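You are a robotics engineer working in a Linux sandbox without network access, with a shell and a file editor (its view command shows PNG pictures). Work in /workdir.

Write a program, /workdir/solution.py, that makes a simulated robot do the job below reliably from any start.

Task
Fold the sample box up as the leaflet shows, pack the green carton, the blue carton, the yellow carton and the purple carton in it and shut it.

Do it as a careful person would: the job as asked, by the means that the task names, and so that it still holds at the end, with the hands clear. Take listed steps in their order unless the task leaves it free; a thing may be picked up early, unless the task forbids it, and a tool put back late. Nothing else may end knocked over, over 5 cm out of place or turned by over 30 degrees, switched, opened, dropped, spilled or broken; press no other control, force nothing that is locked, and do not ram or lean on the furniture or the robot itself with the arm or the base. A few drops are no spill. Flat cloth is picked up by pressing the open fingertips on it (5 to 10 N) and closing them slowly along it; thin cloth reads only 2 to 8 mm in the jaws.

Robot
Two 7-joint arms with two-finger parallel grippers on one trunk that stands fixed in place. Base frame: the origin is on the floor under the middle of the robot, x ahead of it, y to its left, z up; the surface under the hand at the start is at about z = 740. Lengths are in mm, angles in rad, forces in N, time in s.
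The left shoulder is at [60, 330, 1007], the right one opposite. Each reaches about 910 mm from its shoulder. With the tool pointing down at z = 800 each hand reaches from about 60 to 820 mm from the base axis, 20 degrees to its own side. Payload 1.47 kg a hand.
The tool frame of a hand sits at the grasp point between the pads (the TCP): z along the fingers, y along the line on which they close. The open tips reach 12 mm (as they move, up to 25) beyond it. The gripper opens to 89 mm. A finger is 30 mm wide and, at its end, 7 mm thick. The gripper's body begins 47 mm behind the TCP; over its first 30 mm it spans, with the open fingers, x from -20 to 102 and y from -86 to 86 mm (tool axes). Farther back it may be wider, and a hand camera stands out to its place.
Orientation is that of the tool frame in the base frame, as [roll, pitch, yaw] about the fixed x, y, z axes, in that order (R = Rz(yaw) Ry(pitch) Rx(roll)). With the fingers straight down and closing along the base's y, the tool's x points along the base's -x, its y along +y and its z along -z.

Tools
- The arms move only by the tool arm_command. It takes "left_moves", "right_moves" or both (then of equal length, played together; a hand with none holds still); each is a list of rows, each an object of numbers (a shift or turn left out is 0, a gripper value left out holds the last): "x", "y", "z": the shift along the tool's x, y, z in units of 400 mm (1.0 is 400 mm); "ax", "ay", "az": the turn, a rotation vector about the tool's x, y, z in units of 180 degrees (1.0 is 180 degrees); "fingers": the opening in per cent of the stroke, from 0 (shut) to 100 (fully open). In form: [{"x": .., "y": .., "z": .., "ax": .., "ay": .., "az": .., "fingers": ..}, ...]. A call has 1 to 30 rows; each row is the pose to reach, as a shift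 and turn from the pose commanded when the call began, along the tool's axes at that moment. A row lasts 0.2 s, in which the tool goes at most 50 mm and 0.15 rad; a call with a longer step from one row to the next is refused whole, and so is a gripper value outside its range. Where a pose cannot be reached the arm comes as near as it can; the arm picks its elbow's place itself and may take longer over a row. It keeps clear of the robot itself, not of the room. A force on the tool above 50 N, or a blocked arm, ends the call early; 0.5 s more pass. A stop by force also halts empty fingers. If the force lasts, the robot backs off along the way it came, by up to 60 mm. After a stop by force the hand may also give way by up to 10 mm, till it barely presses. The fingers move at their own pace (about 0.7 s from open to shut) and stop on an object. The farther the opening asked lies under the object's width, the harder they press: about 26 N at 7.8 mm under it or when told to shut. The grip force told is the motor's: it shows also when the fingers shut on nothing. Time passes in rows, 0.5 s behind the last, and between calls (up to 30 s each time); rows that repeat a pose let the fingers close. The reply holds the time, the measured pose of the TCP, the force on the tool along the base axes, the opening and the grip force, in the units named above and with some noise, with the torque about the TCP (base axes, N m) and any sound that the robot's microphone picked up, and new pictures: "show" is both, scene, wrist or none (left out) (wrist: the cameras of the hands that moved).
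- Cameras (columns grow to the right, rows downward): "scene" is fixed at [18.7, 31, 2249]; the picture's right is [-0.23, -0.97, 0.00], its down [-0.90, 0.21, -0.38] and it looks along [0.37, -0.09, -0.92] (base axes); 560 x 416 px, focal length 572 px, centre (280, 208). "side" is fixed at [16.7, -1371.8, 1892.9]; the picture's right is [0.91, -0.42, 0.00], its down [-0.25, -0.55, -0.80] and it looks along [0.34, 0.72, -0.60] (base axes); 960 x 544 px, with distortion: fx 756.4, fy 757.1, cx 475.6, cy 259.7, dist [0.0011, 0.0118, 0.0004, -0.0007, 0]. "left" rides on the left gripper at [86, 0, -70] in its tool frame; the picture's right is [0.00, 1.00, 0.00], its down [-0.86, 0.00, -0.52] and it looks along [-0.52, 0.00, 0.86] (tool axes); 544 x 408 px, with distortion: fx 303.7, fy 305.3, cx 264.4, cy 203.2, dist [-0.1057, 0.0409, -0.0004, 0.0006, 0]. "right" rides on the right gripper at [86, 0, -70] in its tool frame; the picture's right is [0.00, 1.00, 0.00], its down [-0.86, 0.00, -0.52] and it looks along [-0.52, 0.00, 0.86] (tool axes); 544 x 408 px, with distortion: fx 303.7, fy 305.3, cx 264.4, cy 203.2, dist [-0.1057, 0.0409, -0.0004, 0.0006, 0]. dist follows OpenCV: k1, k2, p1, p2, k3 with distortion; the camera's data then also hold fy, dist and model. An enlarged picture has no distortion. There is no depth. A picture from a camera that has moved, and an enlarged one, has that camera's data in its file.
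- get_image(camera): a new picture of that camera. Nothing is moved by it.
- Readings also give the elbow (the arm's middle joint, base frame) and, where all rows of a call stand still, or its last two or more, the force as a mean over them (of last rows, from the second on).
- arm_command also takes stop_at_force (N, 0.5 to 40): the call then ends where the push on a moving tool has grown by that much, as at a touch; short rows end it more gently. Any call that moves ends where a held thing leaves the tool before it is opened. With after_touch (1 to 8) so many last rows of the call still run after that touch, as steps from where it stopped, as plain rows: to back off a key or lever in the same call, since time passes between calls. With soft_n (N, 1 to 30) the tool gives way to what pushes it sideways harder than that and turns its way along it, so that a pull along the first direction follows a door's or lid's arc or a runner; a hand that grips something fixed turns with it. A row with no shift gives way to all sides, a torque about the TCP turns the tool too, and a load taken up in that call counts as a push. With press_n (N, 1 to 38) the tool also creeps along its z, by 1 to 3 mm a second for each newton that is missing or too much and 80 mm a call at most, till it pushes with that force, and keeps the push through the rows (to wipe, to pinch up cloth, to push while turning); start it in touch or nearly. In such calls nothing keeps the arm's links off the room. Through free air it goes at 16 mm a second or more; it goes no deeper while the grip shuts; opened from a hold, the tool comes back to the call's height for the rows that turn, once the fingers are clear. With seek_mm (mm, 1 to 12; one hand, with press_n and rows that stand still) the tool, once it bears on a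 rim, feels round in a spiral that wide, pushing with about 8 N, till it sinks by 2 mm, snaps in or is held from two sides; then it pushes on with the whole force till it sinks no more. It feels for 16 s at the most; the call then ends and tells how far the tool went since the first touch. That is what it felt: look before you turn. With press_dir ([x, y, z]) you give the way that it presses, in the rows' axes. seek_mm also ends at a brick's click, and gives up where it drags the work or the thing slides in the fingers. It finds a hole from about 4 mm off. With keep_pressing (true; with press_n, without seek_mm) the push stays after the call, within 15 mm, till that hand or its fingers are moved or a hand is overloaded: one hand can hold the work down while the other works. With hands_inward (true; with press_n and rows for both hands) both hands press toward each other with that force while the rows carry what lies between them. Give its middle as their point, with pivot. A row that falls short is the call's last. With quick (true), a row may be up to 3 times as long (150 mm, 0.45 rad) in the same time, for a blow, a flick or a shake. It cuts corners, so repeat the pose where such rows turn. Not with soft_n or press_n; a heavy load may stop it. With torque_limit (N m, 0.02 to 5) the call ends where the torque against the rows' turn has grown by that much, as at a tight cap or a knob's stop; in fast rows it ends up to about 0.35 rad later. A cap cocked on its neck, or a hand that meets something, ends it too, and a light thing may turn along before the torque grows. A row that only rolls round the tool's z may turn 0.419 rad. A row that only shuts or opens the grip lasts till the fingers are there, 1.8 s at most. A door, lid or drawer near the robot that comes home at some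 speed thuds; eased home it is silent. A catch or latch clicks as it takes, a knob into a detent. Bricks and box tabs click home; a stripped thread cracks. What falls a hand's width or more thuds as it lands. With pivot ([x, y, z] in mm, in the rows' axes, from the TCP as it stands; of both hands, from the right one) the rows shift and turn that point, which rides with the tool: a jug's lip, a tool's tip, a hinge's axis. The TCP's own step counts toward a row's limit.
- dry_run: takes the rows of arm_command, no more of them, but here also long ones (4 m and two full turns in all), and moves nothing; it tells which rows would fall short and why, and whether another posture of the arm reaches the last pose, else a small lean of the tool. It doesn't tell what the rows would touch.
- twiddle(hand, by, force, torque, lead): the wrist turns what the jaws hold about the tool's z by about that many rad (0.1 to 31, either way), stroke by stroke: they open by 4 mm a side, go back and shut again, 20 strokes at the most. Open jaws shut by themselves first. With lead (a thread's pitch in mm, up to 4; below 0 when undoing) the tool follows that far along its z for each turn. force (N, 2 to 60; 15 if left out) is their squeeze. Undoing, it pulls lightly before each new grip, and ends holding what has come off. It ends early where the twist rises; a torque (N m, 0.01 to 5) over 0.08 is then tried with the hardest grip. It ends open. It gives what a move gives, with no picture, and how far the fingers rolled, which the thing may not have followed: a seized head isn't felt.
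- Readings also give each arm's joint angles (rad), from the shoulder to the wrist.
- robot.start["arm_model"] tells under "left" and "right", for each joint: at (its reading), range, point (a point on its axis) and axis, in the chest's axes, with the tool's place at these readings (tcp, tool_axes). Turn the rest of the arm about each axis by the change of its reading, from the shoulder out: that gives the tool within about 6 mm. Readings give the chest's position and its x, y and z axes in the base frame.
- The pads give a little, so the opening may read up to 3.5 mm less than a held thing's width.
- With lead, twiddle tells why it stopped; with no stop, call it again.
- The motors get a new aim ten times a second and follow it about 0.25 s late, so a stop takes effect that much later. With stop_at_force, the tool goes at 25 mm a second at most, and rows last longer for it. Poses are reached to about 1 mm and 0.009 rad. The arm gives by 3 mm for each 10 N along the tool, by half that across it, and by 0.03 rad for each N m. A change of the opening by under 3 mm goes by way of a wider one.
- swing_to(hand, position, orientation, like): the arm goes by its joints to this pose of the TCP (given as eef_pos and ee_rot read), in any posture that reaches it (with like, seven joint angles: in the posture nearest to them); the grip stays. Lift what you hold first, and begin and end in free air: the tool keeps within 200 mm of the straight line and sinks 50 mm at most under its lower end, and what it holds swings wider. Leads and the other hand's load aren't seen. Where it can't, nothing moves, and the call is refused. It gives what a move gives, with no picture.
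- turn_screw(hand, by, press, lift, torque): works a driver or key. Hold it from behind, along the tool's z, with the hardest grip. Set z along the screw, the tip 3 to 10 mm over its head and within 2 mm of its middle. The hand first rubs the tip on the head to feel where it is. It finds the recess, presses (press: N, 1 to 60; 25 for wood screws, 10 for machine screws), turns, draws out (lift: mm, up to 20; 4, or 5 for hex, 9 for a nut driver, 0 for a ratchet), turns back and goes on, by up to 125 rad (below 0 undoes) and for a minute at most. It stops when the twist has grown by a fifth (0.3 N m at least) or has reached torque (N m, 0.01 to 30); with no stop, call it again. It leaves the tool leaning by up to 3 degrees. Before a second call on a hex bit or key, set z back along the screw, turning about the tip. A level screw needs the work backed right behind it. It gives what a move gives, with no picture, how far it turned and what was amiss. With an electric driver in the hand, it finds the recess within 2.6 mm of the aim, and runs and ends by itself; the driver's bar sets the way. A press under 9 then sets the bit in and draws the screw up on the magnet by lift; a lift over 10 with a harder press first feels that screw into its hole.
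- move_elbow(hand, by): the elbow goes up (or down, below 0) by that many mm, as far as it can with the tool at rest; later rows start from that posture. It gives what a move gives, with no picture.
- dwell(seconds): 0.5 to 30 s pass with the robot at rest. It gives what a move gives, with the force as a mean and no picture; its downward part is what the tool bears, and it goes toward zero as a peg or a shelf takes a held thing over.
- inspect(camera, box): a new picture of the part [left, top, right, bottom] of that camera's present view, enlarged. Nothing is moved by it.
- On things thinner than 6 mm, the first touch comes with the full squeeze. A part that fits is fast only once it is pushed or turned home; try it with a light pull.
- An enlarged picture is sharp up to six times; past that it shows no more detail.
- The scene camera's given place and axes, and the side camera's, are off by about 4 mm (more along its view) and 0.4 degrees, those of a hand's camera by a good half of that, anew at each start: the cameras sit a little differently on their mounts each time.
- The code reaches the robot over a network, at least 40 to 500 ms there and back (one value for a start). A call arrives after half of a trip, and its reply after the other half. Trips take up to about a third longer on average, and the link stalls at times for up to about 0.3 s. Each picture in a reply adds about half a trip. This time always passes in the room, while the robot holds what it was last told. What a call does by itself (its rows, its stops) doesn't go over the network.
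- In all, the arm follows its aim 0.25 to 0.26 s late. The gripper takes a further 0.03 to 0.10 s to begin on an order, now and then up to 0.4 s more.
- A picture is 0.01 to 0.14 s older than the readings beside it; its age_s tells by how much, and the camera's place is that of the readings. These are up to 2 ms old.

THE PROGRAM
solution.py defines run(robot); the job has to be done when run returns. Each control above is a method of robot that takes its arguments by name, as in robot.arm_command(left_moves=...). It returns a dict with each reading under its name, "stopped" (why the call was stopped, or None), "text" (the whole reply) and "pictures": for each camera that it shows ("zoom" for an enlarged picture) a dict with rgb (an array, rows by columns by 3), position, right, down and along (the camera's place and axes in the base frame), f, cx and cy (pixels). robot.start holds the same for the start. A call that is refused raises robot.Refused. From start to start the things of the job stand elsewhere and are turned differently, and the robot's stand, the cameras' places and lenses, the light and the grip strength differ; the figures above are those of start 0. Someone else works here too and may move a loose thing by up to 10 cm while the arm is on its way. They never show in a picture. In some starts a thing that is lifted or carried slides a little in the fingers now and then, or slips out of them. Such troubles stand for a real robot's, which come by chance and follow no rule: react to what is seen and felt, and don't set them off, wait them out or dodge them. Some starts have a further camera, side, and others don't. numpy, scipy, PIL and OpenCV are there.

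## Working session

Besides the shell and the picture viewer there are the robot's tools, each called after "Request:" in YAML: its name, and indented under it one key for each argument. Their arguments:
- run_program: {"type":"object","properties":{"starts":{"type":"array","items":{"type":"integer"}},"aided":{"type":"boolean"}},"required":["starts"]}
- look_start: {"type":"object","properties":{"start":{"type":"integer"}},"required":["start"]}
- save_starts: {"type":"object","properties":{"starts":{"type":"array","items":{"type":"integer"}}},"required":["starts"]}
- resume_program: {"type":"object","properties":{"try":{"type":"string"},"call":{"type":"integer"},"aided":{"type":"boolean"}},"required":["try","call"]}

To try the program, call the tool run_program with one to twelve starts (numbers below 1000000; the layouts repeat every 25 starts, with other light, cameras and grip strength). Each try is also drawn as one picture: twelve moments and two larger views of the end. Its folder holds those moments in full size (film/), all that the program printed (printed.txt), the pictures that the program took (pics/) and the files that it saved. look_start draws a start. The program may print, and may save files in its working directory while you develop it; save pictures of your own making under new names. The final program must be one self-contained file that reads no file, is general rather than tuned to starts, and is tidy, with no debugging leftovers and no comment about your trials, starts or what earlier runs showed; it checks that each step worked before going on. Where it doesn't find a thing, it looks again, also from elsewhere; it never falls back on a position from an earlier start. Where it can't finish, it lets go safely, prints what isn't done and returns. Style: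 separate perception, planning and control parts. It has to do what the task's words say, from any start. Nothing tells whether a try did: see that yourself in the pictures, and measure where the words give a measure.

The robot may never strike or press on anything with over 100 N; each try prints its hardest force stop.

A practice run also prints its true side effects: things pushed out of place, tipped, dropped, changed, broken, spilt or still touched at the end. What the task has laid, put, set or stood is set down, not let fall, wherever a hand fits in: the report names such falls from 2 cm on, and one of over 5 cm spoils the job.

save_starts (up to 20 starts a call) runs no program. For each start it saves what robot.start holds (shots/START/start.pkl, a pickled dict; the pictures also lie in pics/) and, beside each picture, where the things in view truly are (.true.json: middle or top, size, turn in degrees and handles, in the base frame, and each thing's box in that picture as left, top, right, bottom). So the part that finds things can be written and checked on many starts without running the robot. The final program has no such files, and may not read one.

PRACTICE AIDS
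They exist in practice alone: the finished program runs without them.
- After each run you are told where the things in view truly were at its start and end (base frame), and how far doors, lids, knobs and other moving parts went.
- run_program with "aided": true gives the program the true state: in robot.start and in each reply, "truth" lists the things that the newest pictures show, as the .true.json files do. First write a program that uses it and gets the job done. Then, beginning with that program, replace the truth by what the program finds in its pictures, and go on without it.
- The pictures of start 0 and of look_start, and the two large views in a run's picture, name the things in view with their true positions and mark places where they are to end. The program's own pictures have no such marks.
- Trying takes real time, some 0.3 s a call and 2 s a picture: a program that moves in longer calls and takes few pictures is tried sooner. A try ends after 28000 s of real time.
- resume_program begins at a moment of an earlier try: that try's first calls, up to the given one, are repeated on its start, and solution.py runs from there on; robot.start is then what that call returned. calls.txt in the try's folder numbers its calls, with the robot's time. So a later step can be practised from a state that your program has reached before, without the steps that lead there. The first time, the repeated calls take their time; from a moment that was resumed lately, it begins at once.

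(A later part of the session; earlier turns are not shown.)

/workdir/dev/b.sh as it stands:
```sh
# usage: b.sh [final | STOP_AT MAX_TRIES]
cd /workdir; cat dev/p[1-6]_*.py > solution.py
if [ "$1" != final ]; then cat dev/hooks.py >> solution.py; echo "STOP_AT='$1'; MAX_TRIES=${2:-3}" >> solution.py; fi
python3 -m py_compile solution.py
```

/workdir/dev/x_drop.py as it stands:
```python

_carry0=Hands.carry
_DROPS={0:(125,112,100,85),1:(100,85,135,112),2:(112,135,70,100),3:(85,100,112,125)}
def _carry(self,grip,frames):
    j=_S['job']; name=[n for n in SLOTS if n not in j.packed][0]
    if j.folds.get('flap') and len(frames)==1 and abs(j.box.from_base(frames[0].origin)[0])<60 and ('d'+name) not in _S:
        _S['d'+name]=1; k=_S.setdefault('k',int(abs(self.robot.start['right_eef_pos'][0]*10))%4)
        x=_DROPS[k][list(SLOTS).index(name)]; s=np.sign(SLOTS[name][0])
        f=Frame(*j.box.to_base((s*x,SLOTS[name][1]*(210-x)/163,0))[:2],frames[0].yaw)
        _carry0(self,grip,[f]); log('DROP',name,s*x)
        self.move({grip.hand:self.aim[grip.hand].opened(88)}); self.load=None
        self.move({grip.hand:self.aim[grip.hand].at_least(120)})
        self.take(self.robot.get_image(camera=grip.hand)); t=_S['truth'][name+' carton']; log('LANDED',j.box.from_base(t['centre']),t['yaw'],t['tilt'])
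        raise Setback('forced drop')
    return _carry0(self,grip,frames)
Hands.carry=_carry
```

```bash
cd /workdir; sed -n 331,600p dev/p5_control.py
```

```text
    def push_edge(self, hand, box, pad, out, force):
        """Press a pad on a cut edge with this force; pad(depth) is its pose. Returns the depth."""
        self.move({hand: [pad(-9), pad(force)]}, step=4, rest=2)
        return force + np.clip(force - self.force(hand) @ box.R @ out, -3, 3)

    def pry(self, hand, box, hinge, out, length, camera):
        """Lift a flat panel: the pad on its edge takes it up by friction."""
        def pad(distance, z):
            return box.tip(vec(*hinge, z) + out * distance, leaning(out, 6, camera), 45, out)

        self.travel({hand: pad(length + 9, 8)})
        depth = self.push_edge(hand, box, lambda d: pad(length - d, -0.4), out, 12)
        self.move({hand: [pad(length * cosd(a) - depth, length * sind(a) - 3 * sind(a) ** 2 - 0.3)
                          for a in range(0, 57, 4)] + [pad(length - 6, 0.77 * length)]}, step=4)

    def fold_over(self, hand, box, hinge, out, radius, camera, angle, seconds, approach):
        """Get under a raised panel, take it over to this angle and keep it there for a while."""
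        def pad(distance, z):
            return box.tip(vec(*hinge, z) + out * distance, leaning(out, 6, camera), 45, out)

        if approach:
            self.travel({hand: pad(radius + 16, 40)})
        arc = [pad(radius * cosd(a) + 1.5 * sind(a), 1.5 + radius * sind(a) - 1.5 * cosd(a))
               for a in np.linspace(22, angle, 16)]
        self.move({hand: [pad(radius + 14, 25), pad(radius + 14, 3), pad(radius + 3, 3)] + arc}, step=8)
        self.wait(seconds)
        way_out = [(-0.8, 0.8), (-0.3, 1.2), (0.5, 1.3), (1, 2.5)][angle < 150:]
        self.move({hand: [pad(radius * d, radius * z) for d, z in way_out]}, step=12)

    def fold_ear(self, hand, box, end):
        """Sweep an ear round to the inside and pinch it against its side wall. Returns whether it gave way."""
        def pad(x, y, z=9, width=32):
            return box.tip((SIGN[hand] * x, end * y, z), leaning(X, 0, Y), width, -SIGN[hand] * X)

        way = ((148, 62), (143, 81), (131, 94, 8), (105, 95, 7), (92, 88), (82, 76, 13), (77, 66, 17), (77, 52, 20), (77, 26))
        self.travel({hand: pad(148, 38)}, 60)
        self.move({hand: [pad(*p) for p in way]}, step=9)
        free = np.linalg.norm(self.force(hand)) < 6
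        if free:
            self.move({hand: [pad(109 - w, 26, 9, w) for w in (27, 21.5, 16, 11)]}, rest=3)
            self.move({hand: [pad(109 - w, 26, 9, w) for w in (16, 21.5, 27, 32)]}, step=15)
        self.move({hand: pad(77, 26, 60)}, step=15)
        return free

    def raise_front(self, box):
        """From beyond the bench's edge, stand the front wall up and bend its top inward."""
        def pad(y, z, lean=15):
            return box.tip((45, y, z), leaning(-Y, lean, X), 56, -Y)

        self.travel({"right": pad(-143, 12)})
        self.move({"right": [pad(-142, 2), pad(-139, -7), pad(-131, -7)]}, step=4, rest=1)
        way = ((-129.5, 2), (-126, 12), (-121, 21), (-113, 31), (-102, 41), (-88, 49), (-74, 55, 10), (-58, 59, 5),
               (-45, 58, 0), (-35, 51, 0), (-28, 43, 0), (-25, 37, 0))
        self.move({"right": [pad(*p) for p in way]}, step=7, rest=4)
        self.move({"right": [pad(-30, 50, 0), pad(-45, 66, 0), pad(-75, 72, 0), pad(-90, 100, 0)]}, step=15)

    def roll_front(self, box, curled):
        """Hook the inner wall down, pinch it to the front wall while lifting its tabs over the floor, and
        push them into the slots. A wall curled by an earlier go is stood up first. Returns whether the walls met."""
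        def pad(y, z, width=50, lean=28):
            return box.tip((50, y, z), leaning(-Y, lean, -X), width, Y)

        if curled:
            way = ((-78, 54, 36), (-50, 53, 36), (-30, 50, 36), (-30, 39, 34, 20), (-30, 29, 33, 8), (-31, 20, 33, -2),
                   (-33, 12, 35, -15))
        else:
            way = ((-100, 62), (-75, 66), (-56, 66), (-40, 60), (-29, 50), (-24, 38, 46, 22), (-24, 29, 44, 10),
                   (-26, 20, 44, -2), (-30, 11, 42, -15))
        self.travel({"right": pad(*way[0])})
        self.move({"right": [pad(*p) for p in way[1:]] + [pad(-35, 5, 38, -15)]}, step=5, rest=2)
        for y, z in ((-55, 14), (-55, 17), (-55, 20), (-56, 23), (-60, 19), (-66, 16)):
            self.move({"right": pad(y, z, 0, -15)}, step=5, rest=2)
            if self.width("right") < 15:
                break
        clicks, met = self.clicks, 8 < self.width("right") < 15
        for z in range(9, -8, -4) if met else ():
            self.move({"right": pad(-56, z, 0, 0)}, step=4, rest=2)
            if self.clicks > clicks or self.force("right")[2] > 36 or self.fingertip("right")[2] < TABLE_Z + 4.5:
                break
        self.move({"right": self.aim["right"].opened(self.width("right") + 12)})
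        self.move({"right": [pad(-45, z, 22 if met else 44, 0) for z in (10, 70)]}, step=15)
        return met

    def seat_front(self, box):
        """Press the top of the front wall square."""
        def tips(z):
            return box.tip((50, -54, z), leaning(X, 0, -X), 0)

        self.travel({"right": tips(46)}, 60)
        for z in (35, 31, 28):
            self.move({"right": tips(z)}, step=3, rest=2)
            if self.force("right")[2] > 23:
                break
        self.move({"right": tips(50)}, step=8)

    def pry_lid(self, box, edge):
        """Lift lid and back wall together by the far edge of the right wing. Where that edge is off the
        bench already, the pad goes some way below it."""
        out, camera, radius = rot_z(-12) @ Y, rot_z(-12) @ X, 133.8

        def pad(x, y, z, lean=0):
            return box.tip((x, y, z), leaning(out, lean, camera), 50, out, -X)

        def on_edge(angle, depth, dz):
            return pad(111 - 0.25 * max(depth, 0), 59 + radius * cosd(angle) - depth, radius * sind(angle) + dz,
                       6 * max(0, 1 - angle / 50))

        first = azimuth(edge - (59, 0))
        if first < 8:
            self.travel({"right": on_edge(0, -9, 8)})
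            first, below, depth = 0, 0, self.push_edge("right", box, lambda d: on_edge(0, d, -1.5), out, 9)
        else:
            below, depth = 12, 9
            self.travel({"right": on_edge(first, -12, -below)})
        arc = [first] + [a for a in (1, 3, 6, 10, 15, 20, 26, 32, 38, 44, 50, 58, 66, 74, 82) if a > first]
        self.move({"right": [on_edge(a, depth * (1 - a / 100), -max(below, 18 * (a / 90) ** 2)) for a in arc]},
                  step=20, rest=2)
        self.move({"right": [pad(110, 130, 95), pad(112, 160, 80), pad(185, 165, 85)]}, step=35)

    def raise_back(self, box, edge):
        """Stand the lid up, draw the back wall upright by the flap, then lay the lid out flat with
        the flap held upright, which creases it. Returns whether the flap stayed between the fingers."""
        def pad(y, z, width, lean=0):
            return box.tip((70, y, z), leaning(-Y, lean, X), width, Y)

        def pinch(z):
            self.move({"right": [pad(62, z, w) for w in (60, 40, 20, 8, 0) if w < self.width("right") + 2]}, rest=3)
            return self.width("right") > 1.8

        sweep = [(222, 72), (195, 76), (172, 92), (148, 106), (120, 118), (90, 123), (62, 124)]
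        first = max(0, sum(y > edge[0] + 38 for y, _ in sweep[:5]) - 1)
        self.travel({"right": pad(*sweep[first], 85)}, 175)
        self.move({"right": [pad(y, z, 85) for y, z in sweep[first + 1:]]}, step=25, rest=1)
        if not pinch(124):
            return False
        self.move({"right": pad(40, 124, 0, 10)}, step=3, rest=10, press_n=7, press_dir=[0, 0, -1])
        self.trim("right")
        self.move({"right": self.aim["right"].opened(14)})
        self.move({"right": pad(62, 132, 40)}, step=12, rest=1)
        self.trim("right")
        if not pinch(132):
            return False
        radii = {a: 141 - 17 * sind(a) ** 2 for a in range(77, -1, -11)}
        self.move({"right": [pad(59 + r * cosd(a), 9 + r * sind(a), 0) for a, r in radii.items()]}, step=30, rest=1)
        held = self.width("right") > 1.8
        self.move({"right": self.aim["right"].opened(14)})
        return held

    def crease_flap(self, box):
        """Tip the flap, which stands between the fingers, over a little further."""
        def pad(angle, radius, width=45, lean=6, x=35):
            point = (x, 202.1 + radius * cosd(angle) + 1.5 * sind(angle), 1.5 + radius * sind(angle) - 1.5 * cosd(angle))
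            return box.tip(point, leaning(Y, lean, X), width, Y)

        self.move({"right": [pad(90, 8, 15, 0, 70), pad(90, 14, 30, 0, 70), pad(90, 18, 45, 0, 70), pad(90, 18)]}, step=15)
        self.move({"right": [pad(a, 22) for a in np.linspace(100, 128, 4)]}, step=8, rest=1)
        self.move({"right": [pad(100, 24), pad(70, 28), pad(50, 36), pad(80, 65)]}, step=12)


class Closer:
    """Shuts the lid with the right hand, while the left keeps the box from sliding."""

    ACROSS, GAP, AJAR = 22, 38.0, 21

    def __init__(self, hands, box, edge):
        self.hands, self.box, self.edge = hands, box, edge
        self.first = max(16, azimuth(edge - (59, 0)) - 20)

    def spanning(self, far, near, shift=0.0):
        """The pose with the two fingertips at these Y and Z."""
        lean = azimuth(far - near)
        return self.box.tip((self.ACROSS, far[0] + shift, far[1]), leaning(-Y, lean, X), np.linalg.norm(far - near), Y)

    def on_lid(self, opening, near, shift=0.0):
        """The near fingertip at this Y and Z, the far one on top of the lid."""
        offset = vec(near) - lid_point(0, -1.5, opening)
        along, under = offset @ (-cosd(opening), sind(opening)), offset @ (-sind(opening), -cosd(opening))
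        far = lid_point(along - math.sqrt(self.GAP ** 2 - under ** 2), -1.5, opening)
        return self.spanning(far, vec(near), shift)

    def front_stop(self, y):
        return self.box.tip((-15, y, 26), rot(X, 12) @ leaning(-X, 25, -Y), 0, corner=Y)

    def back_stop(self, y):
        return self.box.tip((self.ACROSS + 12, y, 14), leaning(-X, 30, Y), 0, corner=-Y)

    def behind(self, angle):
        """The far fingertip behind the lid, at this angle about the foot of the back wall."""
        point = (self.ACROSS, 52.5 + 141 * cosd(angle) + angle / 18.75, 141 * sind(angle) - 12.5 - angle / 15)
        return self.box.tip(point, leaning(Y, 6 * max(0, 1 - angle / 50), X), 80, Y)

    def approach(self):
        """Bring the right hand down clear of the lid's edge, and the left one near the front wall."""
        clear = max(0, self.edge[0] + 31 - 52.5 - 141 * cosd(self.first))
        self.hands.travel({"right": self.behind(self.first).shifted(self.box.R @ Y * clear),
                           "left": self.front_stop(-71).shifted(self.box.R @ (-20, 0, 30))}, max(110, self.edge[1] + 45))

    def swing_over(self):
        """Bring the lid over from behind till it is just ajar and the wings are inside the walls. The
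        finger slides outward on the way, which draws the back wall upright."""
        def over(opening):
            far = lid_point(np.interp(opening, (40, 80), (96, 86)), -1.5, opening)
            return self.spanning(far, far - (62, 0))

        hands, arc = self.hands, [a for a in (20, 25, 32, 40, 48, 56, 64, 72, 80, 86) if a > self.first]
        hands.move({"left": [self.front_stop(-70), self.front_stop(-62)],
                    "right": [hands.aim["right"], self.behind(self.first)]}, step=6)
        hands.move({"right": [self.behind(a) for a in arc]}, step=22, rest=1)
        for openings in ((80, 70, 60, 50, 40), (30, self.AJAR)):
            hands.move({"right": [over(e) for e in openings]}, step=12, rest=2)
            if np.linalg.norm(hands.force("right")) > 9:
                hands.move({"right": [over(e) for e in (50, 65, 80)] + [over(80).shifted(0, 0, 45)]}, step=12)
                raise Setback("the lid is caught on its way down")

    def back_up(self):
        """Move the left hand from the front wall round to the back wall."""
        hands, box = self.hands, self.box
        out = self.front_stop(-72).shifted(box.R @ (-5, 0, 4))
        aside = box.tip((-230, -20, 170), leaning(X, 0, X), 0)
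        behind = [self.back_stop(y).shifted(box.R @ (x, 0, z)) for x, y, z in ((-184, 110, 116), (-74, 85, 36), (0, 72, 0))]
        hands.move({"left": [out, out.shifted(box.R @ (-100, -8, 80)), aside] + behind}, rest=1)
        hands.trim("left")
        hands.move({"left": self.back_stop(60.5)}, step=4, rest=1)

    def tuck(self):
        """Bend the flap in with the near finger, lower it behind the front wall and press the lid home."""
        hands, box, ajar = self.hands, self.box, self.AJAR
        far = lid_point(70, -1.5, ajar)
        hands.move({"right": [self.spanning(far, lid_point(146, 0, ajar)), self.spanning(far, lid_point(135, 18, ajar)),
                              self.on_lid(ajar, lid_point(122, 18, ajar))]}, step=8, rest=1)
        shift, flap = 2.0, lid_point(103.5, 18, ajar)
        for _ in range(3):
            hands.move({"right": self.on_lid(ajar, flap, shift), "left": self.back_stop(58.5)}, step=4, rest=2)
            pushed_back = box.from_base(hands.fingertip("left"))[1] - FINGER_WIDTH / 2 - 60.5
            lack = flap[0] + pushed_back - box.from_base(hands.fingertip("right", box.R @ -Y))[1]
            if abs(lack) < 1:
                break
            shift += np.clip(lack, -4, 5)
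        hands.move({"right": [self.on_lid(e, lid_point(103.5, 18, e), shift) for e in (16, 12.5)]}, step=4, rest=1)
        for opening, near in ((9, (-47, 41)), (6, (-54, 41.5)), (3, (-57, 45)), (0, (-57, 47))):
            pushing = opening > 7
            hands.move({"right": self.on_lid(opening, near, shift * pushing),
                        "left": self.back_stop(58.5 if pushing else 60)}, step=4, rest=2)
            if hands.force("right")[2] > 14:
                break
        hands.wait(4)
        hands.move({"right": hands.aim["right"].shifted(0, 0, 25)}, step=5)
        away = [self.back_stop(y).shifted(box.R @ (x, 0, z)) for x, y, z in ((0, 75, 0), (-94, 90, 86), (-230, 60, 150))]
        hands.move({"left": away}, step=25)
```

```bash
cd /workdir; cat dev/p6_job.py
```

```text
# =============================================================================
# The job
# =============================================================================

SURVEYS = [[(430, 170, 17), (660, 170, 32)], [(340, 260, 12), (560, 280, 25)], [(520, 130, 20), (730, 240, 35)]]
LID_PARTS = ("lid", "flap", "left wing", "right wing")
FRONT_LOCKED = {"front": 89, "top": 92, "inner": 86}
FRONT_RAISED = [{"front": a, "top": 0.8 * a, "inner": 2} for a in (50, 40, 30, 20, 10, 0)]
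FRONT_CURLED = [{"front": a, "top": 56, "inner": b} for a in (52, 42, 62) for b in (30, 42)]
LID_STATES = [{"back": a, "lid": b} for a, b in ((87, 92), (85, 75), (75, 70), (62, 58), (52, 50), (45, 38), (38, 28), (28, 28),
                                                 (20, 27), (14, 26), (12, 20), (10, 15), (6, 10), (3, 5), (0, 0))]
LID_RESTING = {"back": 12, "lid": 20}
LID_LOOSE = {"back": 6, "lid": 8}


class Job:
    """What is known of the scene, and the steps. A step returns whether it is seen to be done."""

    def __init__(self, robot):
        self.hands = Folder(robot)
        self.mounts = {hand: np.zeros(6) for hand in HANDS}
        self.overview, self.bench, self.box, self.lost = [], None, None, False
        self.folds, self.cartons, self.packed = {}, {}, []

    def steps(self):
        return [("find the box and the cartons", self.take_stock),
                ("lay the blank out at the front of the bench", self.lay_out),
                *[(f"fold the {h} side up", partial(self.fold_side, h)) for h in HANDS[::-1]],
                *[(f"fold the {h} ears in", partial(self.fold_ears, h)) for h in HANDS],
                ("roll the front wall into its slots", self.fold_front),
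                ("fold the back wall up", self.fold_back),
                ("fold the flap", self.fold_flap),
                *[(f"fold the {h} wing", partial(self.fold_wing, h)) for h in HANDS[::-1]],
                *[(f"pack the {name} carton", partial(self.pack, list(SLOTS)[:i + 1])) for i, name in enumerate(SLOTS)],
                ("shut the lid", self.shut)]

    def attempt(self, step, tries=8):
        reason, upset = "it was not seen to work", False
        for count in range(tries):
            try:
                if self.cartons and (upset or count > 1):
                    self.look_round(count)
                if step(count):
                    return
            except Setback as setback:
                reason, upset = str(setback), True
                self.hands.back_off()
        raise Trouble(reason)

    # ---- looking ----

    def picture(self, hand):
        reply = self.hands.take(self.hands.robot.get_image(camera=hand))
        return View(hand, reply["pictures"][hand], self.mounts[hand], self.hands.solids(hand))

    def survey(self, count):
        views = []
        for x, y, tilt in SURVEYS[count % len(SURVEYS)]:
            self.hands.travel({h: gaze((x, -SIGN[h] * y, TABLE_Z), 520, tilt) for h in HANDS}, 175)
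            views += [self.picture(hand) for hand in HANDS]
        return views

    def locate_box(self, views, yaws):
        frame = search_box(views, self.folds, yaws)
        seen = frame and BoxSighting(views, frame, self.folds, self.lid_slack())
        if not (seen and seen.sure):
            raise Setback("the box was not found")
        self.box, self.folds, self.lost = seen.frame, seen.folds, False

    def look_round(self, count):
        """See where the loose cartons lie now, and the box if it is lost. A carton that has tipped is laid flat."""
        self.hands.retire(*HANDS)
        if self.folds.get("back") == 0:
            self.folds.update(LID_RESTING)
        views = self.survey(count - 1)
        loose = [name for name in SLOTS if name not in self.packed]
        for name in loose:
            self.cartons[name] = find_carton(views, name, self.bench) or self.cartons[name]
        if self.lost:
            self.locate_box(views, self.box.yaw + np.arange(-90, 91, 3))
        for name in loose if self.folds.get("left side") else ():
            tipped = find_tipped_carton(views, name, self.bench, self.box)
            if tipped is not None:
                self.hands.retire(*HANDS)
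                self.hands.lay_flat(self.box, tipped)
                self.cartons[name] = self.find_carton_again(name)

    def find_carton_again(self, name):
        views = []
        for count in range(len(SURVEYS)):
            views += self.survey(count)
            found = find_carton(views, name, self.bench)
            if found:
                return found
        raise Trouble(f"the {name} carton was not found")

    def sight(self, hand, states=({},), loose=None, parts=PANELS, ahead=47, roll=15):
        """Look at the box with one hand and bring its frame and folds up to date. Returns the picture."""
        if OTHER[hand] not in self.hands.holds and not self.hands.load:
            self.hands.retire(OTHER[hand])
        target, views = self.box.to_base((0, ahead, 0)), []
        tilt = np.interp(target[0], (350, 550), (10, 22))
        for pose in (gaze(target, 360, tilt, SIGN[hand] * roll), gaze(target, 420, tilt + 10, SIGN[hand] * (roll + 8))):
            self.hands.travel({hand: pose}, self.clearance())
            views.append(self.picture(hand))
            folds = likeliest_folds(views, self.box, [{**self.folds, **state} for state in states])
            seen = BoxSighting(views, self.box, folds, loose or {}, parts)
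            if seen.sure:
                self.box, self.folds = seen.frame, seen.folds
                return views[-1]
        self.lost = True
        raise Setback("the box is not where it was")

    def glance(self, hand, *cartons):
        """Make sure, from wherever the hand is, that the box hasn't been moved."""
        if not box_shows(self.picture(hand), self.box, self.folds, [*cartons, *self.other_cartons(None)]):
            self.lost = True
            raise Setback("the box is not where it was")

    def lid_slack(self):
        return LID_LOOSE if self.folds.get("back") else {}

    def clearance(self):
        return max(90, np.vstack(list(self.box_solids()))[:, 2].max() - TABLE_Z + 25)

    def box_solids(self):
        return box_solids(self.box, self.folds).values()

    def other_cartons(self, name):
        return [carton_solid(slot_frame(self.box, other) if other in self.packed else frame)
                for other, frame in self.cartons.items() if other != name]

    def standing_panels(self):
        return [solid for solid in self.box_solids() if solid[:, 2].max() > TABLE_Z + 7]

    # ---- getting ready ----

    def take_stock(self, count):
        for hand in HANDS * 2 if count == 0 else ():
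            ready = Pose((380, -330 * SIGN[hand], 1100), leaning(-X, 17, X))
            if abs(heading(hand, self.hands.pose(hand))) > 30 or np.linalg.norm(self.hands.pose(hand).p - ready.p) > 20:
                self.hands.swing(hand, ready)
        self.overview = self.overview[-4:] + self.survey(count)
        self.bench = Bench(self.overview)
        self.locate_box(self.overview, range(-180, 180, 3))
        self.cartons = {name: find_carton(self.overview, name, self.bench) for name in SLOTS}
        if None in self.cartons.values():
            return False
        self.bench.account_for([*self.box_solids(), *self.other_cartons(None)])
        return True

    def lay_out(self, count):
        self.align()
        views = []
        for hand in HANDS:
            self.hands.retire(OTHER[hand])
            s, target = SIGN[hand], self.box.to_base(MIDDLE)
            for distance, tilt, roll, turn in ((420, 17, 0, 0), (370, 5, 0, 80), (310, 8, 20, -45)):
                self.hands.travel({hand: gaze(target, distance + 20 * count, tilt, s * roll, s * turn)})
                views.append(self.picture(hand))
        mounts = calibrate_cameras(views, self.box)
        if not mounts:
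            self.sight("right")
            return False
        self.mounts = mounts
        self.box = BoxSighting(views, self.box, {}, {}).frame
        return True

    def askew(self):
        """Whether the box lies too far from where it is worked on."""
        goal = work_frame(self.bench)
        slack = (25, 25, 10) if self.folds.get("front", 0) > 80 else (6.5, 25, 4)
        return (np.abs((self.box.x - goal.x - 1.5, self.box.y - goal.y, wrap(self.box.yaw - goal.yaw))) > slack).any()

    def slides_to(self, goal):
        if not self.askew():
            return []
        if self.folds.get("front", 0) > 80:
            return [Tow(self.box, goal)]
        return plan_drags(self.box, goal, self.bench, WALL_EDGES if self.folds.get("right side", 0) > 60 else FLAT_EDGES)

    def align(self):
        """Slide the box to where it is worked on, unless it is there; cartons in the way are put aside."""
        goal = work_frame(self.bench)
        for _ in range(8):
            slides = self.slides_to(goal)
            zone = working_zone(self.bench, goal, [solid for slide in slides for solid in slide.swept(self.folds)])
            in_the_way = [name for name, frame in self.cartons.items() if name not in self.packed
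                          and (self.bench.plan.footprint([carton_solid(frame)]) & zone).any()]
            for name in in_the_way:
                self.park(name, zone)
            if not slides:
                return
            if not in_the_way:
                self.hands.retire(*HANDS)
                self.lost = True
                (self.hands.tow if isinstance(slides[0], Tow) else self.hands.slide)(slides[0], self.clearance())
                self.box, self.lost = slides[0].frames[-1], False
            self.sight("left" if self.box.y > goal.y + 1 else "right", loose=self.lid_slack())
        raise Trouble("the box could not be brought to the front of the bench")

    # ---- folding ----

    def hold_floor(self, hand, at, axes, force, **how):
        """Hold the floor down with one hand, and see with the other where the box has come to lie."""
        self.align()
        if not self.hands.holds_at(hand, at):
            self.hands.retire(OTHER[hand])
            self.hands.hold(hand, Hold(self.box, at, axes), force, self.clearance())
            self.sight(OTHER[hand], **how)

    def hold_tray(self, hand, y):
        self.hold_floor(hand, (35 * SIGN[hand], y), leaning(SIGN[hand] * X, 22, Y), 24)

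    def hold_lid(self, hand, force):
        at = (52 * SIGN[hand], 137)
        if not self.hands.holds:
            self.let_lid_rise()
            self.align()
        if self.hands.holds_at(hand, at):
            self.hands.bear(hand, force)
        else:
            axes = leaning(SIGN[hand] * X, 12, SIGN[hand] * X)
            self.hands.hold(hand, Hold(self.box, at, axes), force, self.clearance())
        self.folds.update(back=0, lid=0)

    def fold_up(self, hand, panel, hinge, length, radius, angle):
        out, flat = SIGN[hand] * X, self.folds.get(panel, 0) < 25
        if flat:
            self.hands.pry(hand, self.box, hinge, out, length, Y)
        self.hands.fold_over(hand, self.box, hinge, out, radius, Y, angle, 6, not flat)

    def fold_side(self, hand, count):
        side, ears = f"{hand} side", [f"{hand} back ear", f"{hand} front ear"]
        self.hold_tray(OTHER[hand], 0)
        self.fold_up(hand, side, (106.5 * SIGN[hand], 0), 35.1, 29, 176)
        states = [{side: a, **dict.fromkeys(ears, -42 if a > 60 else 0)} for a in range(94, -1, -6)]
        self.sight(hand, states, {side: 2, **dict.fromkeys(ears, 15)})
        return self.folds[side] > 86

    def fold_ears(self, hand, count):
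        def look(options):
            self.sight(hand, [dict(zip(ears, angles)) for angles in itertools.product(*options)])

        ears, angles = {f"{hand} back ear": 1, f"{hand} front ear": -1}, (91, 30, 0, -42, -75)
        self.hold_tray(OTHER[hand], 0 if hand == "left" else 20)
        if count:
            look((self.folds[ear], *angles) for ear in ears)
        jammed = [ear for ear, end in ears.items() if self.folds[ear] < 75 and not self.hands.fold_ear(hand, self.box, end)]
        self.folds[f"{hand} side"] = 89
        look(angles[ear in jammed:] for ear in ears)
        return all(self.folds[ear] > 75 for ear in ears)

    def fold_front(self, count):
        hands = self.hands
        self.hold_tray("left", 20)
        hands.bear("left", 35)
        if self.folds.get("front", 0) < 30:
            hands.raise_front(self.box)
            self.sight("right", FRONT_RAISED, {"front": 8, "top": 15})
            if self.folds["front"] < 30:
                return False
        if hands.roll_front(self.box, self.folds.get("inner", 0) > 20):
            hands.seat_front(self.box)
        self.sight("right", [FRONT_LOCKED] + FRONT_CURLED + FRONT_RAISED, {"front": 5})
        return self.folds["front"] > 80

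    def fold_back(self, count):
        hands, lid = self.hands, {"states": LID_STATES[4:], "loose": LID_LOOSE}
        self.hold_floor("left", (-30, -22), leaning(-X, 12, -X), 30, **lid)
        if lid_edge(self.folds)[1] < 65:
            hands.pry_lid(self.box, lid_edge(self.folds))
            self.sight("right", **lid)
            if lid_edge(self.folds)[1] < 65:
                return False
        if not hands.raise_back(self.box, lid_edge(self.folds)):
            hands.move({"right": hands.aim["right"].opened(60)})
            hands.move({"right": hands.aim["right"].at_least(190)})
            self.sight("right", **lid)
            return False
        self.hold_lid("left", 14)
        hands.crease_flap(self.box)
        self.folds["flap"] = 52
        return True

    def sight_lid(self, hand, panel, angles):
        self.sight(hand, [{panel: a} for a in angles], {panel: 6}, LID_PARTS, 140, 12)

    def fold_flap(self, count):
        self.hold_lid("left", 31)
        if count:
            self.hands.fold_over("right", self.box, (35, 202.1), Y, 22, X, 118 + 10 * count, 1, True)
        self.sight_lid("right", "flap", range(92, 0, -8))
        return self.folds["flap"] > 35

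    def fold_wing(self, hand, count):
        wing = f"{hand} wing"
        ready = self.hands.holds_at(OTHER[hand], (-52 * SIGN[hand], 137))
        self.hold_lid(OTHER[hand], 31)
        if not ready:
            self.hands.release(hand)
            self.sight_lid(hand, wing, [self.folds.get(wing, 0)])
        self.fold_up(hand, wing, (102 * SIGN[hand], 155), 27, 22, 178)
        self.sight_lid(hand, wing, range(96, -1, -6))
        return self.folds[wing] > 86

    def let_lid_rise(self):
        self.hands.retire(*HANDS)
        self.sight("right", LID_STATES[4:-1], LID_LOOSE)

    # ---- packing ----

    def floor_under(self, carton):
        return CARD * (np.abs(self.box.from_base(carton.origin))[:2] < (105, 57)).all()

    def take_up(self, name, plan):
        """Hover over a carton, see how it lies now and pick it up. plan(carton) gives the grip and
        the place to take it to, and these are returned."""
        for _ in range(4):
            carton = self.cartons[name]
            grip, place = plan(carton)
            self.hands.retire(OTHER[grip.hand])
            self.hands.travel({grip.hand: grip.pose(carton, 80, 18)}, self.clearance())
            view = self.picture(grip.hand)
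            seen = (carton_shows(view, name, carton) and fit_carton([view], carton)) or find_carton([view], name, self.bench)
            near = seen and math.hypot(seen.x - carton.x, seen.y - carton.y) < 12 and abs(wrap(seen.yaw - carton.yaw, 180)) < 12
            seen = seen or self.find_carton_again(name)
            self.cartons[name] = Frame(seen.x, seen.y, carton.yaw + wrap(seen.yaw - carton.yaw, 180))
            if near:
                self.hands.pick(grip, self.cartons[name], self.floor_under(seen))
                return grip, place
        raise Setback(f"the {name} carton is not where it was")

    def carry(self, name, grip, goal):
        raised = lid_edge(self.folds)[1] > 15
        self.hands.carry(grip, way_round(self.box, grip, self.cartons[name], goal) if raised else [goal])

    def park(self, name, zone):
        grip, place = self.take_up(name, lambda carton: plan_parking(
            carton, self.other_cartons(name), self.standing_panels(), self.bench, zone))
        self.carry(name, grip, place)
        if not self.hands.put(grip, place, 0, grip.gap):
            raise Setback("the place for a carton is not free")
        self.cartons[name] = place

    def packing_plan(self, name, carton):
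        grips = carton_grips(carton, self.other_cartons(name) + self.standing_panels(), self.bench, (0, 180))
        return (grips[0], None) if grips else None

    def pack(self, names, count):
        """Put in whichever of these cartons is not yet in the box."""
        return all(name in self.packed or self.put_in(name) for name in names) and set(names) <= set(self.packed)

    def put_in(self, name):
        hands = self.hands
        if hands.holds or self.folds["back"] == 0:
            self.let_lid_rise()
        if self.floor_under(self.cartons[name]):
            if self.in_its_place(name, "right"):
                return True
            self.cartons[name] = self.find_carton_again(name)
        if self.askew():
            self.align()
        if not self.packing_plan(name, self.cartons[name]):
            self.park(name, working_zone(self.bench, self.box, []))
        grip, _ = self.take_up(name, lambda carton: self.packing_plan(name, carton) or self.give_way(name))
        beside = self.box.to_base((210 * SIGN[grip.hand], 0, 0))
        self.carry(name, grip, Frame(*beside[:2], slot_frame(self.box, name, grip).yaw))
        self.sight(OTHER[grip.hand], loose=LID_LOOSE)
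        hands.retire(OTHER[grip.hand])
        slot = slot_frame(self.box, name, grip)
        hands.carry(grip, [slot])
        self.glance(grip.hand, carton_solid(slot) + CARRY_HEIGHT * Z)
        if not hands.put(grip, slot, CARD, 6):
            raise Setback(f"the {name} carton does not go into its place")
        self.cartons[name] = slot
        return self.in_its_place(name, grip.hand)

    def in_its_place(self, name, hand):
        view = self.sight(hand, loose=LID_LOOSE, ahead=20, roll=8)
        self.packed = [n for n in self.packed + [name] if carton_shows(view, n, slot_frame(self.box, n))]
        return name in self.packed

    @staticmethod
    def give_way(name):
        raise Setback(f"the {name} carton can't be taken by its ends")

    def shut(self, count):
        if count:
            self.sight("right", LID_STATES, LID_LOOSE)
        if self.folds["back"] + self.folds["lid"] < 115:
            self.align()
        self.hands.retire(*HANDS)
        closer = Closer(self.hands, self.box, lid_edge(self.folds))
        closer.approach()
        self.glance("left")
        closer.swing_over()
        closer.back_up()
        closer.tuck()
        self.folds.update(LID_STATES[0])
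        self.hands.retire("left")
        self.sight("right", LID_STATES, {"lid": 5, "back": 1}, ahead=10, roll=45)
        self.hands.retire(*HANDS)
        return self.folds["back"] + self.folds["lid"] > 174


def run(robot):
    job = Job(robot)
    steps = job.steps()
    for index, (what, step) in enumerate(steps):
        try:
            job.attempt(step)
        except Exception as trouble:
            print(f"Could not {what}: {trouble}.")
            print("Not done: " + "; ".join(text for text, _ in steps[index:]) + ".")
            with contextlib.suppress(Trouble, robot.Refused):
                job.hands.back_off()
            return
    print("The box is folded, packed and shut.")
```

```bash
cd /workdir; mkdir -p dev/old60; cp dev/p[1-6]_*.py dev/old60/; sh dev/b.sh '' 8; cat dev/x_drop.py >> solution.py; cat dev/hooks.py; ls runs | tail -20; cat dev/lg.sh dev/ends.py
```

```text
# ---- dev hooks ----
import sys, pickle, time, traceback
np.set_printoptions(precision=1, suppress=True, linewidth=220)
_LOG = open('log.txt', 'w', buffering=1); _REC = []; _S = {'n': 0, 'truth': {}, 'fresh': set(), 't': 0, 'job': None}
def log(*a): print('%4d %5.0f' % (_S['n'], _S['t']), *a, file=_LOG)
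_TN = {'front': 'front wall', 'top': 'wall top', 'inner': 'inner wall', 'back': 'back wall', 'flap': 'lid flap', 'left wing': 'left lid wing', 'right wing': 'right lid wing'}
def _ab(k): return {'lid': 'lid', 'flap': 'fl', 'front': 'fw', 'top': 'wt', 'inner': 'iw', 'back': 'bw'}.get(k) or ''.join(w[0] for w in k.split())
def _tbox():
    T = _S['truth']
    if 'sample box' not in T: return None
    t = T['sample box']; c = vec(*t['centre'][:2]); y0 = t['yaw']
    P = [((0, 0), c)] if 'sample box' in _S['fresh'] else []
    pts = (('left side', (-106.5, 0)), ('right side', (106.5, 0)), ('front wall', (0, -59)), ('back wall', (0, 59)))
    if t['tilt'] > 8: P = []; pts = (('lid', (0, 94.1)), ('lid flap', (0, 202.1)))
    P += [(p, vec(*T[k]['pivot'][:2])) for k, p in pts if k in _S['fresh']]
    if not P: return None
    f = lambda v: np.r_[np.concatenate([rot_z(v[2])[:2, :2] @ vec(p) + v[:2] - q for p, q in P]), v[2] - y0]
    return Frame(*least_squares(f, [c[0], c[1], y0]).x)
class _Proxy:
    def __init__(s, r): s.r = r; s.start = r.start; s.Refused = r.Refused
    def __getattr__(s, name):
        def call(**k):
            _S['n'] += 1
            st = [f.name for f in traceback.extract_stack()[:-1] if f.name not in ('move', '<lambda>', 'attempt', 'run', '_attempt', '_run', '<listcomp>', '<module>') and f.filename == __file_name__]
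            try: r = getattr(s.r, name)(**k)
            except s.Refused as e: log('REFUSED', name, e); raise
            _S['t'] = r.get('time_s', _S['t'])
            if r.get('truth'):
                new = {t['name'].replace('sample box ', ''): t for t in r['truth']}; _S['truth'].update(new); _S['fresh'] = set(new)
            j = _S['job']
            if name != 'get_image' and j:
                j.hands.reading.update(r); B = j.box or Frame(0, 0, 0); out = []
                for h in HANDS:
                    mv = h + '_moves' in k or k.get('hand') == h
                    if mv: out.append('%s tip %s F %s w %.1f g %.0f q %s' % (h[0].upper(), B.from_base(j.hands.fingertip(h)), j.hands.force(h) @ B.R, j.hands.width(h), r[h + '_grip_force'], vec(*r[h + '_joint angles'])[[1, 2, 6]]))
                    elif h in j.hands.holds or np.linalg.norm(j.hands.force(h)) > 3: out.append('(%s F %s)' % (h[0], j.hands.force(h) @ B.R))
                log('  .', '/'.join(st[-2:]), name if name != 'arm_command' else '', ' '.join(out))
            for l in r['text'].split('\n'):
                if not l.startswith(('time_s', 'left_', 'right_', 'chest', 'left joints', 'right joints')) and 'times; it has' not in l and 'stops so far' not in l and l.strip() and l.strip() != 'taken': log('  !', l[:220])
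            return r
        return call
__file_name__ = _Proxy.__init__.__code__.co_filename
_vi = View.__init__
def _view(s, camera, picture, mount, hidden):
    _vi(s, camera, picture, mount, hidden); s.n = _S['n']
    _REC.append(('view', s.n, camera, mount.copy(), [h.astype(np.float32) for h in hidden], {k: dict(_S['truth'][k]) for k in _S['fresh']}))
View.__init__ = _view
_bs = BoxSighting.__init__
def _sight(s, views, frame, folds, loose, parts=PANELS):
    _bs(s, views, frame, folds, loose, parts); T = _tbox()
    err = '?' if T is None else vec(*T.from_base(s.frame.to_base((0, 47 if len(parts) > 5 else 150, 0)))[:2] - (0, 47 if len(parts) > 5 else 150), wrap(s.frame.yaw - T.yaw))
    a = []
    for k in PANELS:
        t = _S['truth'].get(_TN.get(k, k)) if _TN.get(k, k) in _S['fresh'] else None
        e = s.folds.get(k, 0)
        if k in loose or (t and 'now' in t and abs(t['now'] - e) > 4): a.append('%s=%.0f/%s' % (_ab(k), e, '%.0f' % t['now'] if t else '?'))
    log('SEE', 'ok' if s.sure else 'UNSURE', 'at %.0f %.0f %.1f' % (s.frame.x, s.frame.y, s.frame.yaw), 'moved', s.fit.values[:3], 'err', err, 'n %d sh %.2f st %.3f db %.2f' % (s.fit.support, s.fit.share, s.stray, s.fit.doubt[:2].max()), ' '.join(a))
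    _REC.append(('box', [v.n for v in views], (frame.x, frame.y, frame.yaw), dict(folds), dict(loose), list(parts), T and (T.x, T.y, T.yaw)))
BoxSighting.__init__ = _sight
def _cerr(name, c):
    t = _S['truth'].get(name + ' carton')
    return None if not c else ('%.0f %.0f %.0f' % (c.x, c.y, c.yaw), t and vec(c.x - t['centre'][0], c.y - t['centre'][1], wrap(c.yaw - t['yaw'], 180)), t and (t['centre'][2], t['tilt']))
_fc = find_carton
def find_carton(views, name, bench):
    c = _fc(views, name, bench); log('FIND', name, _cerr(name, c)); return c
_cs = carton_shows
def carton_shows(view, name, frame):
    r = _cs(view, name, frame); log('SHOWS', name, r, _cerr(name, frame)); _REC.append(('shows', view.n, name, (frame.x, frame.y, frame.yaw))); return r
_pk = Hands.pick
def _pick(s, grip, carton, floor):
    name = [n for n, c in _S['job'].cartons.items() if c is carton][0]; log('PICK', name, grip.hand, grip.span, _cerr(name, carton)); return _pk(s, grip, carton, floor)
Hands.pick = _pick
_af = Bench.account_for
def _acc(s, solids):
    _af(s, solids)
    if solids: log('BENCH front %.1f left %.0f right %.0f back %.0f' % (s.front, s.left, s.right, s.back))
Bench.account_for = _acc
_at = Job.attempt
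def _attempt(s, step, tries=8):
    _S['job'] = s; name = getattr(step, 'func', step).__name__ + ' ' + ' '.join(a if isinstance(a, str) else a[-1] for a in getattr(step, 'args', ()))
    if name.strip() == STOP_AT: raise Trouble('dev stop')
    def wrapped(count):
        log('STEP', name, count); s.box and s.bench and None not in s.cartons.values() and _dump(s)
        if count: print('retry', name, count, 't', _S['t'])
        try: r = step(count)
        except Trouble as e: log('SETBACK', e); print(' setback', e); raise
        if not r: log('NOT DONE', name)
        return r
    return _at(s, wrapped, min(tries, MAX_TRIES))
Job.attempt = _attempt
_run0 = run
def run(robot):
    try: _run0(_Proxy(robot))
    except Exception: log(traceback.format_exc()); print(traceback.format_exc()[-600:])
    finally: pickle.dump(_REC, open('rec.pkl', 'wb'))
import zlib, base64
def _dump(j):
    fr = lambda f: f and (f.x, f.y, f.yaw); b = j.bench
    d = dict(box=fr(j.box), folds=j.folds, cartons={k: fr(c) for k, c in j.cartons.items()}, packed=j.packed,
             holds={h: (fr(o.box), o.at, o.axes, o.load) for h, o in j.hands.holds.items()}, aim={h: (a.p, a.R, a.width) for h, a in j.hands.aim.items()},
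             bench=b and {k: v for k, v in b.__dict__.items() if k != 'plan'})
    _REC.append(('state', _S['n'], base64.b64encode(zlib.compress(pickle.dumps(d))).decode()))
def _restore(j, blob):
    d = pickle.loads(zlib.decompress(base64.b64decode(blob))); j.box = Frame(*d['box']); j.folds = d['folds']; j.packed = d['packed']
    j.cartons = {k: Frame(*c) for k, c in d['cartons'].items()}
    for h, (b, at, axes, load) in d['holds'].items():
        j.hands.holds[h] = Hold(Frame(*b), at, axes); j.hands.holds[h].load = load; j.hands.aim[h] = Pose(*d['aim'][h])
    j.bench = Bench.__new__(Bench); j.bench.__dict__.update(d['bench']); j.bench.plan = Plan((160, -700), (1000, 700), 2.0)
def angles(job, cams=('right',), keys=('front', 'top', 'inner')):
    for c in cams: job.hands.take(job.hands.robot.get_image(camera=c)); fresh = _S['fresh']
    T = _tbox(); log('ANG', ' '.join('%s=%s' % (_ab(k), '%.1f' % _S['truth'][_TN.get(k, k)]['now'] if _TN.get(k, k) in fresh else '?') for k in keys), T and 'box %.1f %.1f %.1f' % (T.x, T.y, T.yaw))
_bx = box_shows
def box_shows(view, frame, folds, cartons):
    mask = view.silhouette(box_solids(frame, folds).values()) > view.silhouette(cartons)
    log('GLANCE mat %.0f card %.0f ratio %.3f' % (view.mat[mask].sum(), view.card[mask].sum(), view.mat[mask].sum() / (1 + view.card[mask].sum())))
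    _REC.append(('glance', view.n, (frame.x, frame.y, frame.yaw), dict(folds), cartons))
    return _bx(view, frame, folds, cartons)
057_start17
057_start22
057_start25
057_start26
057_start27
057_start29
057_start31
057_start32
057_start33
057_start35
057_start36
057_start44
058_start27
059_start27
060_start27
060_start35
060_start36
060_start37
060_start38
060_start39
# usage: lg.sh run 'from' 'to'   prints a part of the log, shortened
awk -v a="$2" -v b="${3:-zzzz}" '$0~a{p=1} p&&$0~b&&!($0~a){exit} p' /workdir/runs/$1/log.txt | sed 's/ q \[[^]]*\]//g; s/ n [0-9]* sh/ sh/; s/ st 0.0[0-9]* db.....//; s/; the commanded pose.*//; s/  */ /g; s/\[ /[/g' | cut -c1-${W:-190}
import sys,glob,pickle,re
for r in sorted(sum([glob.glob('/workdir/runs/%s*'%a) for a in sys.argv[1:]],[])):
    try: rec=pickle.load(open(r+'/rec.pkl','rb'))
    except Exception: continue
    V=[x for x in rec if x[0]=='view']
    if not V: continue
    T=V[-1][5]; log=open(r+'/log.txt').read()
    if 'STEP shut' not in log: continue
    ab=lambda k:''.join(w[0] for w in k.split())
    P={}
    n0=int(re.findall(r' *(\d+) +\d+ STEP shut',log)[0])
    for v in V:
        if v[1]<=n0: P.update(v[5])
    see=re.findall(r'SEE.*',log)[-1]
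    print(r.split('/')[-1],' '.join('%s=%.0f'%(ab(k),t['now']) for k,t in sorted(T.items()) if 'now' in t),'| before',' '.join('%s=%.0f'%(ab(k),P[k]['now']) for k in ('lid flap','left lid wing','right lid wing','left side','right side','back wall','lid','inner wall','front wall') if k in P),'|',re.findall(r'bw=\S+ lid=\S+',see))
```

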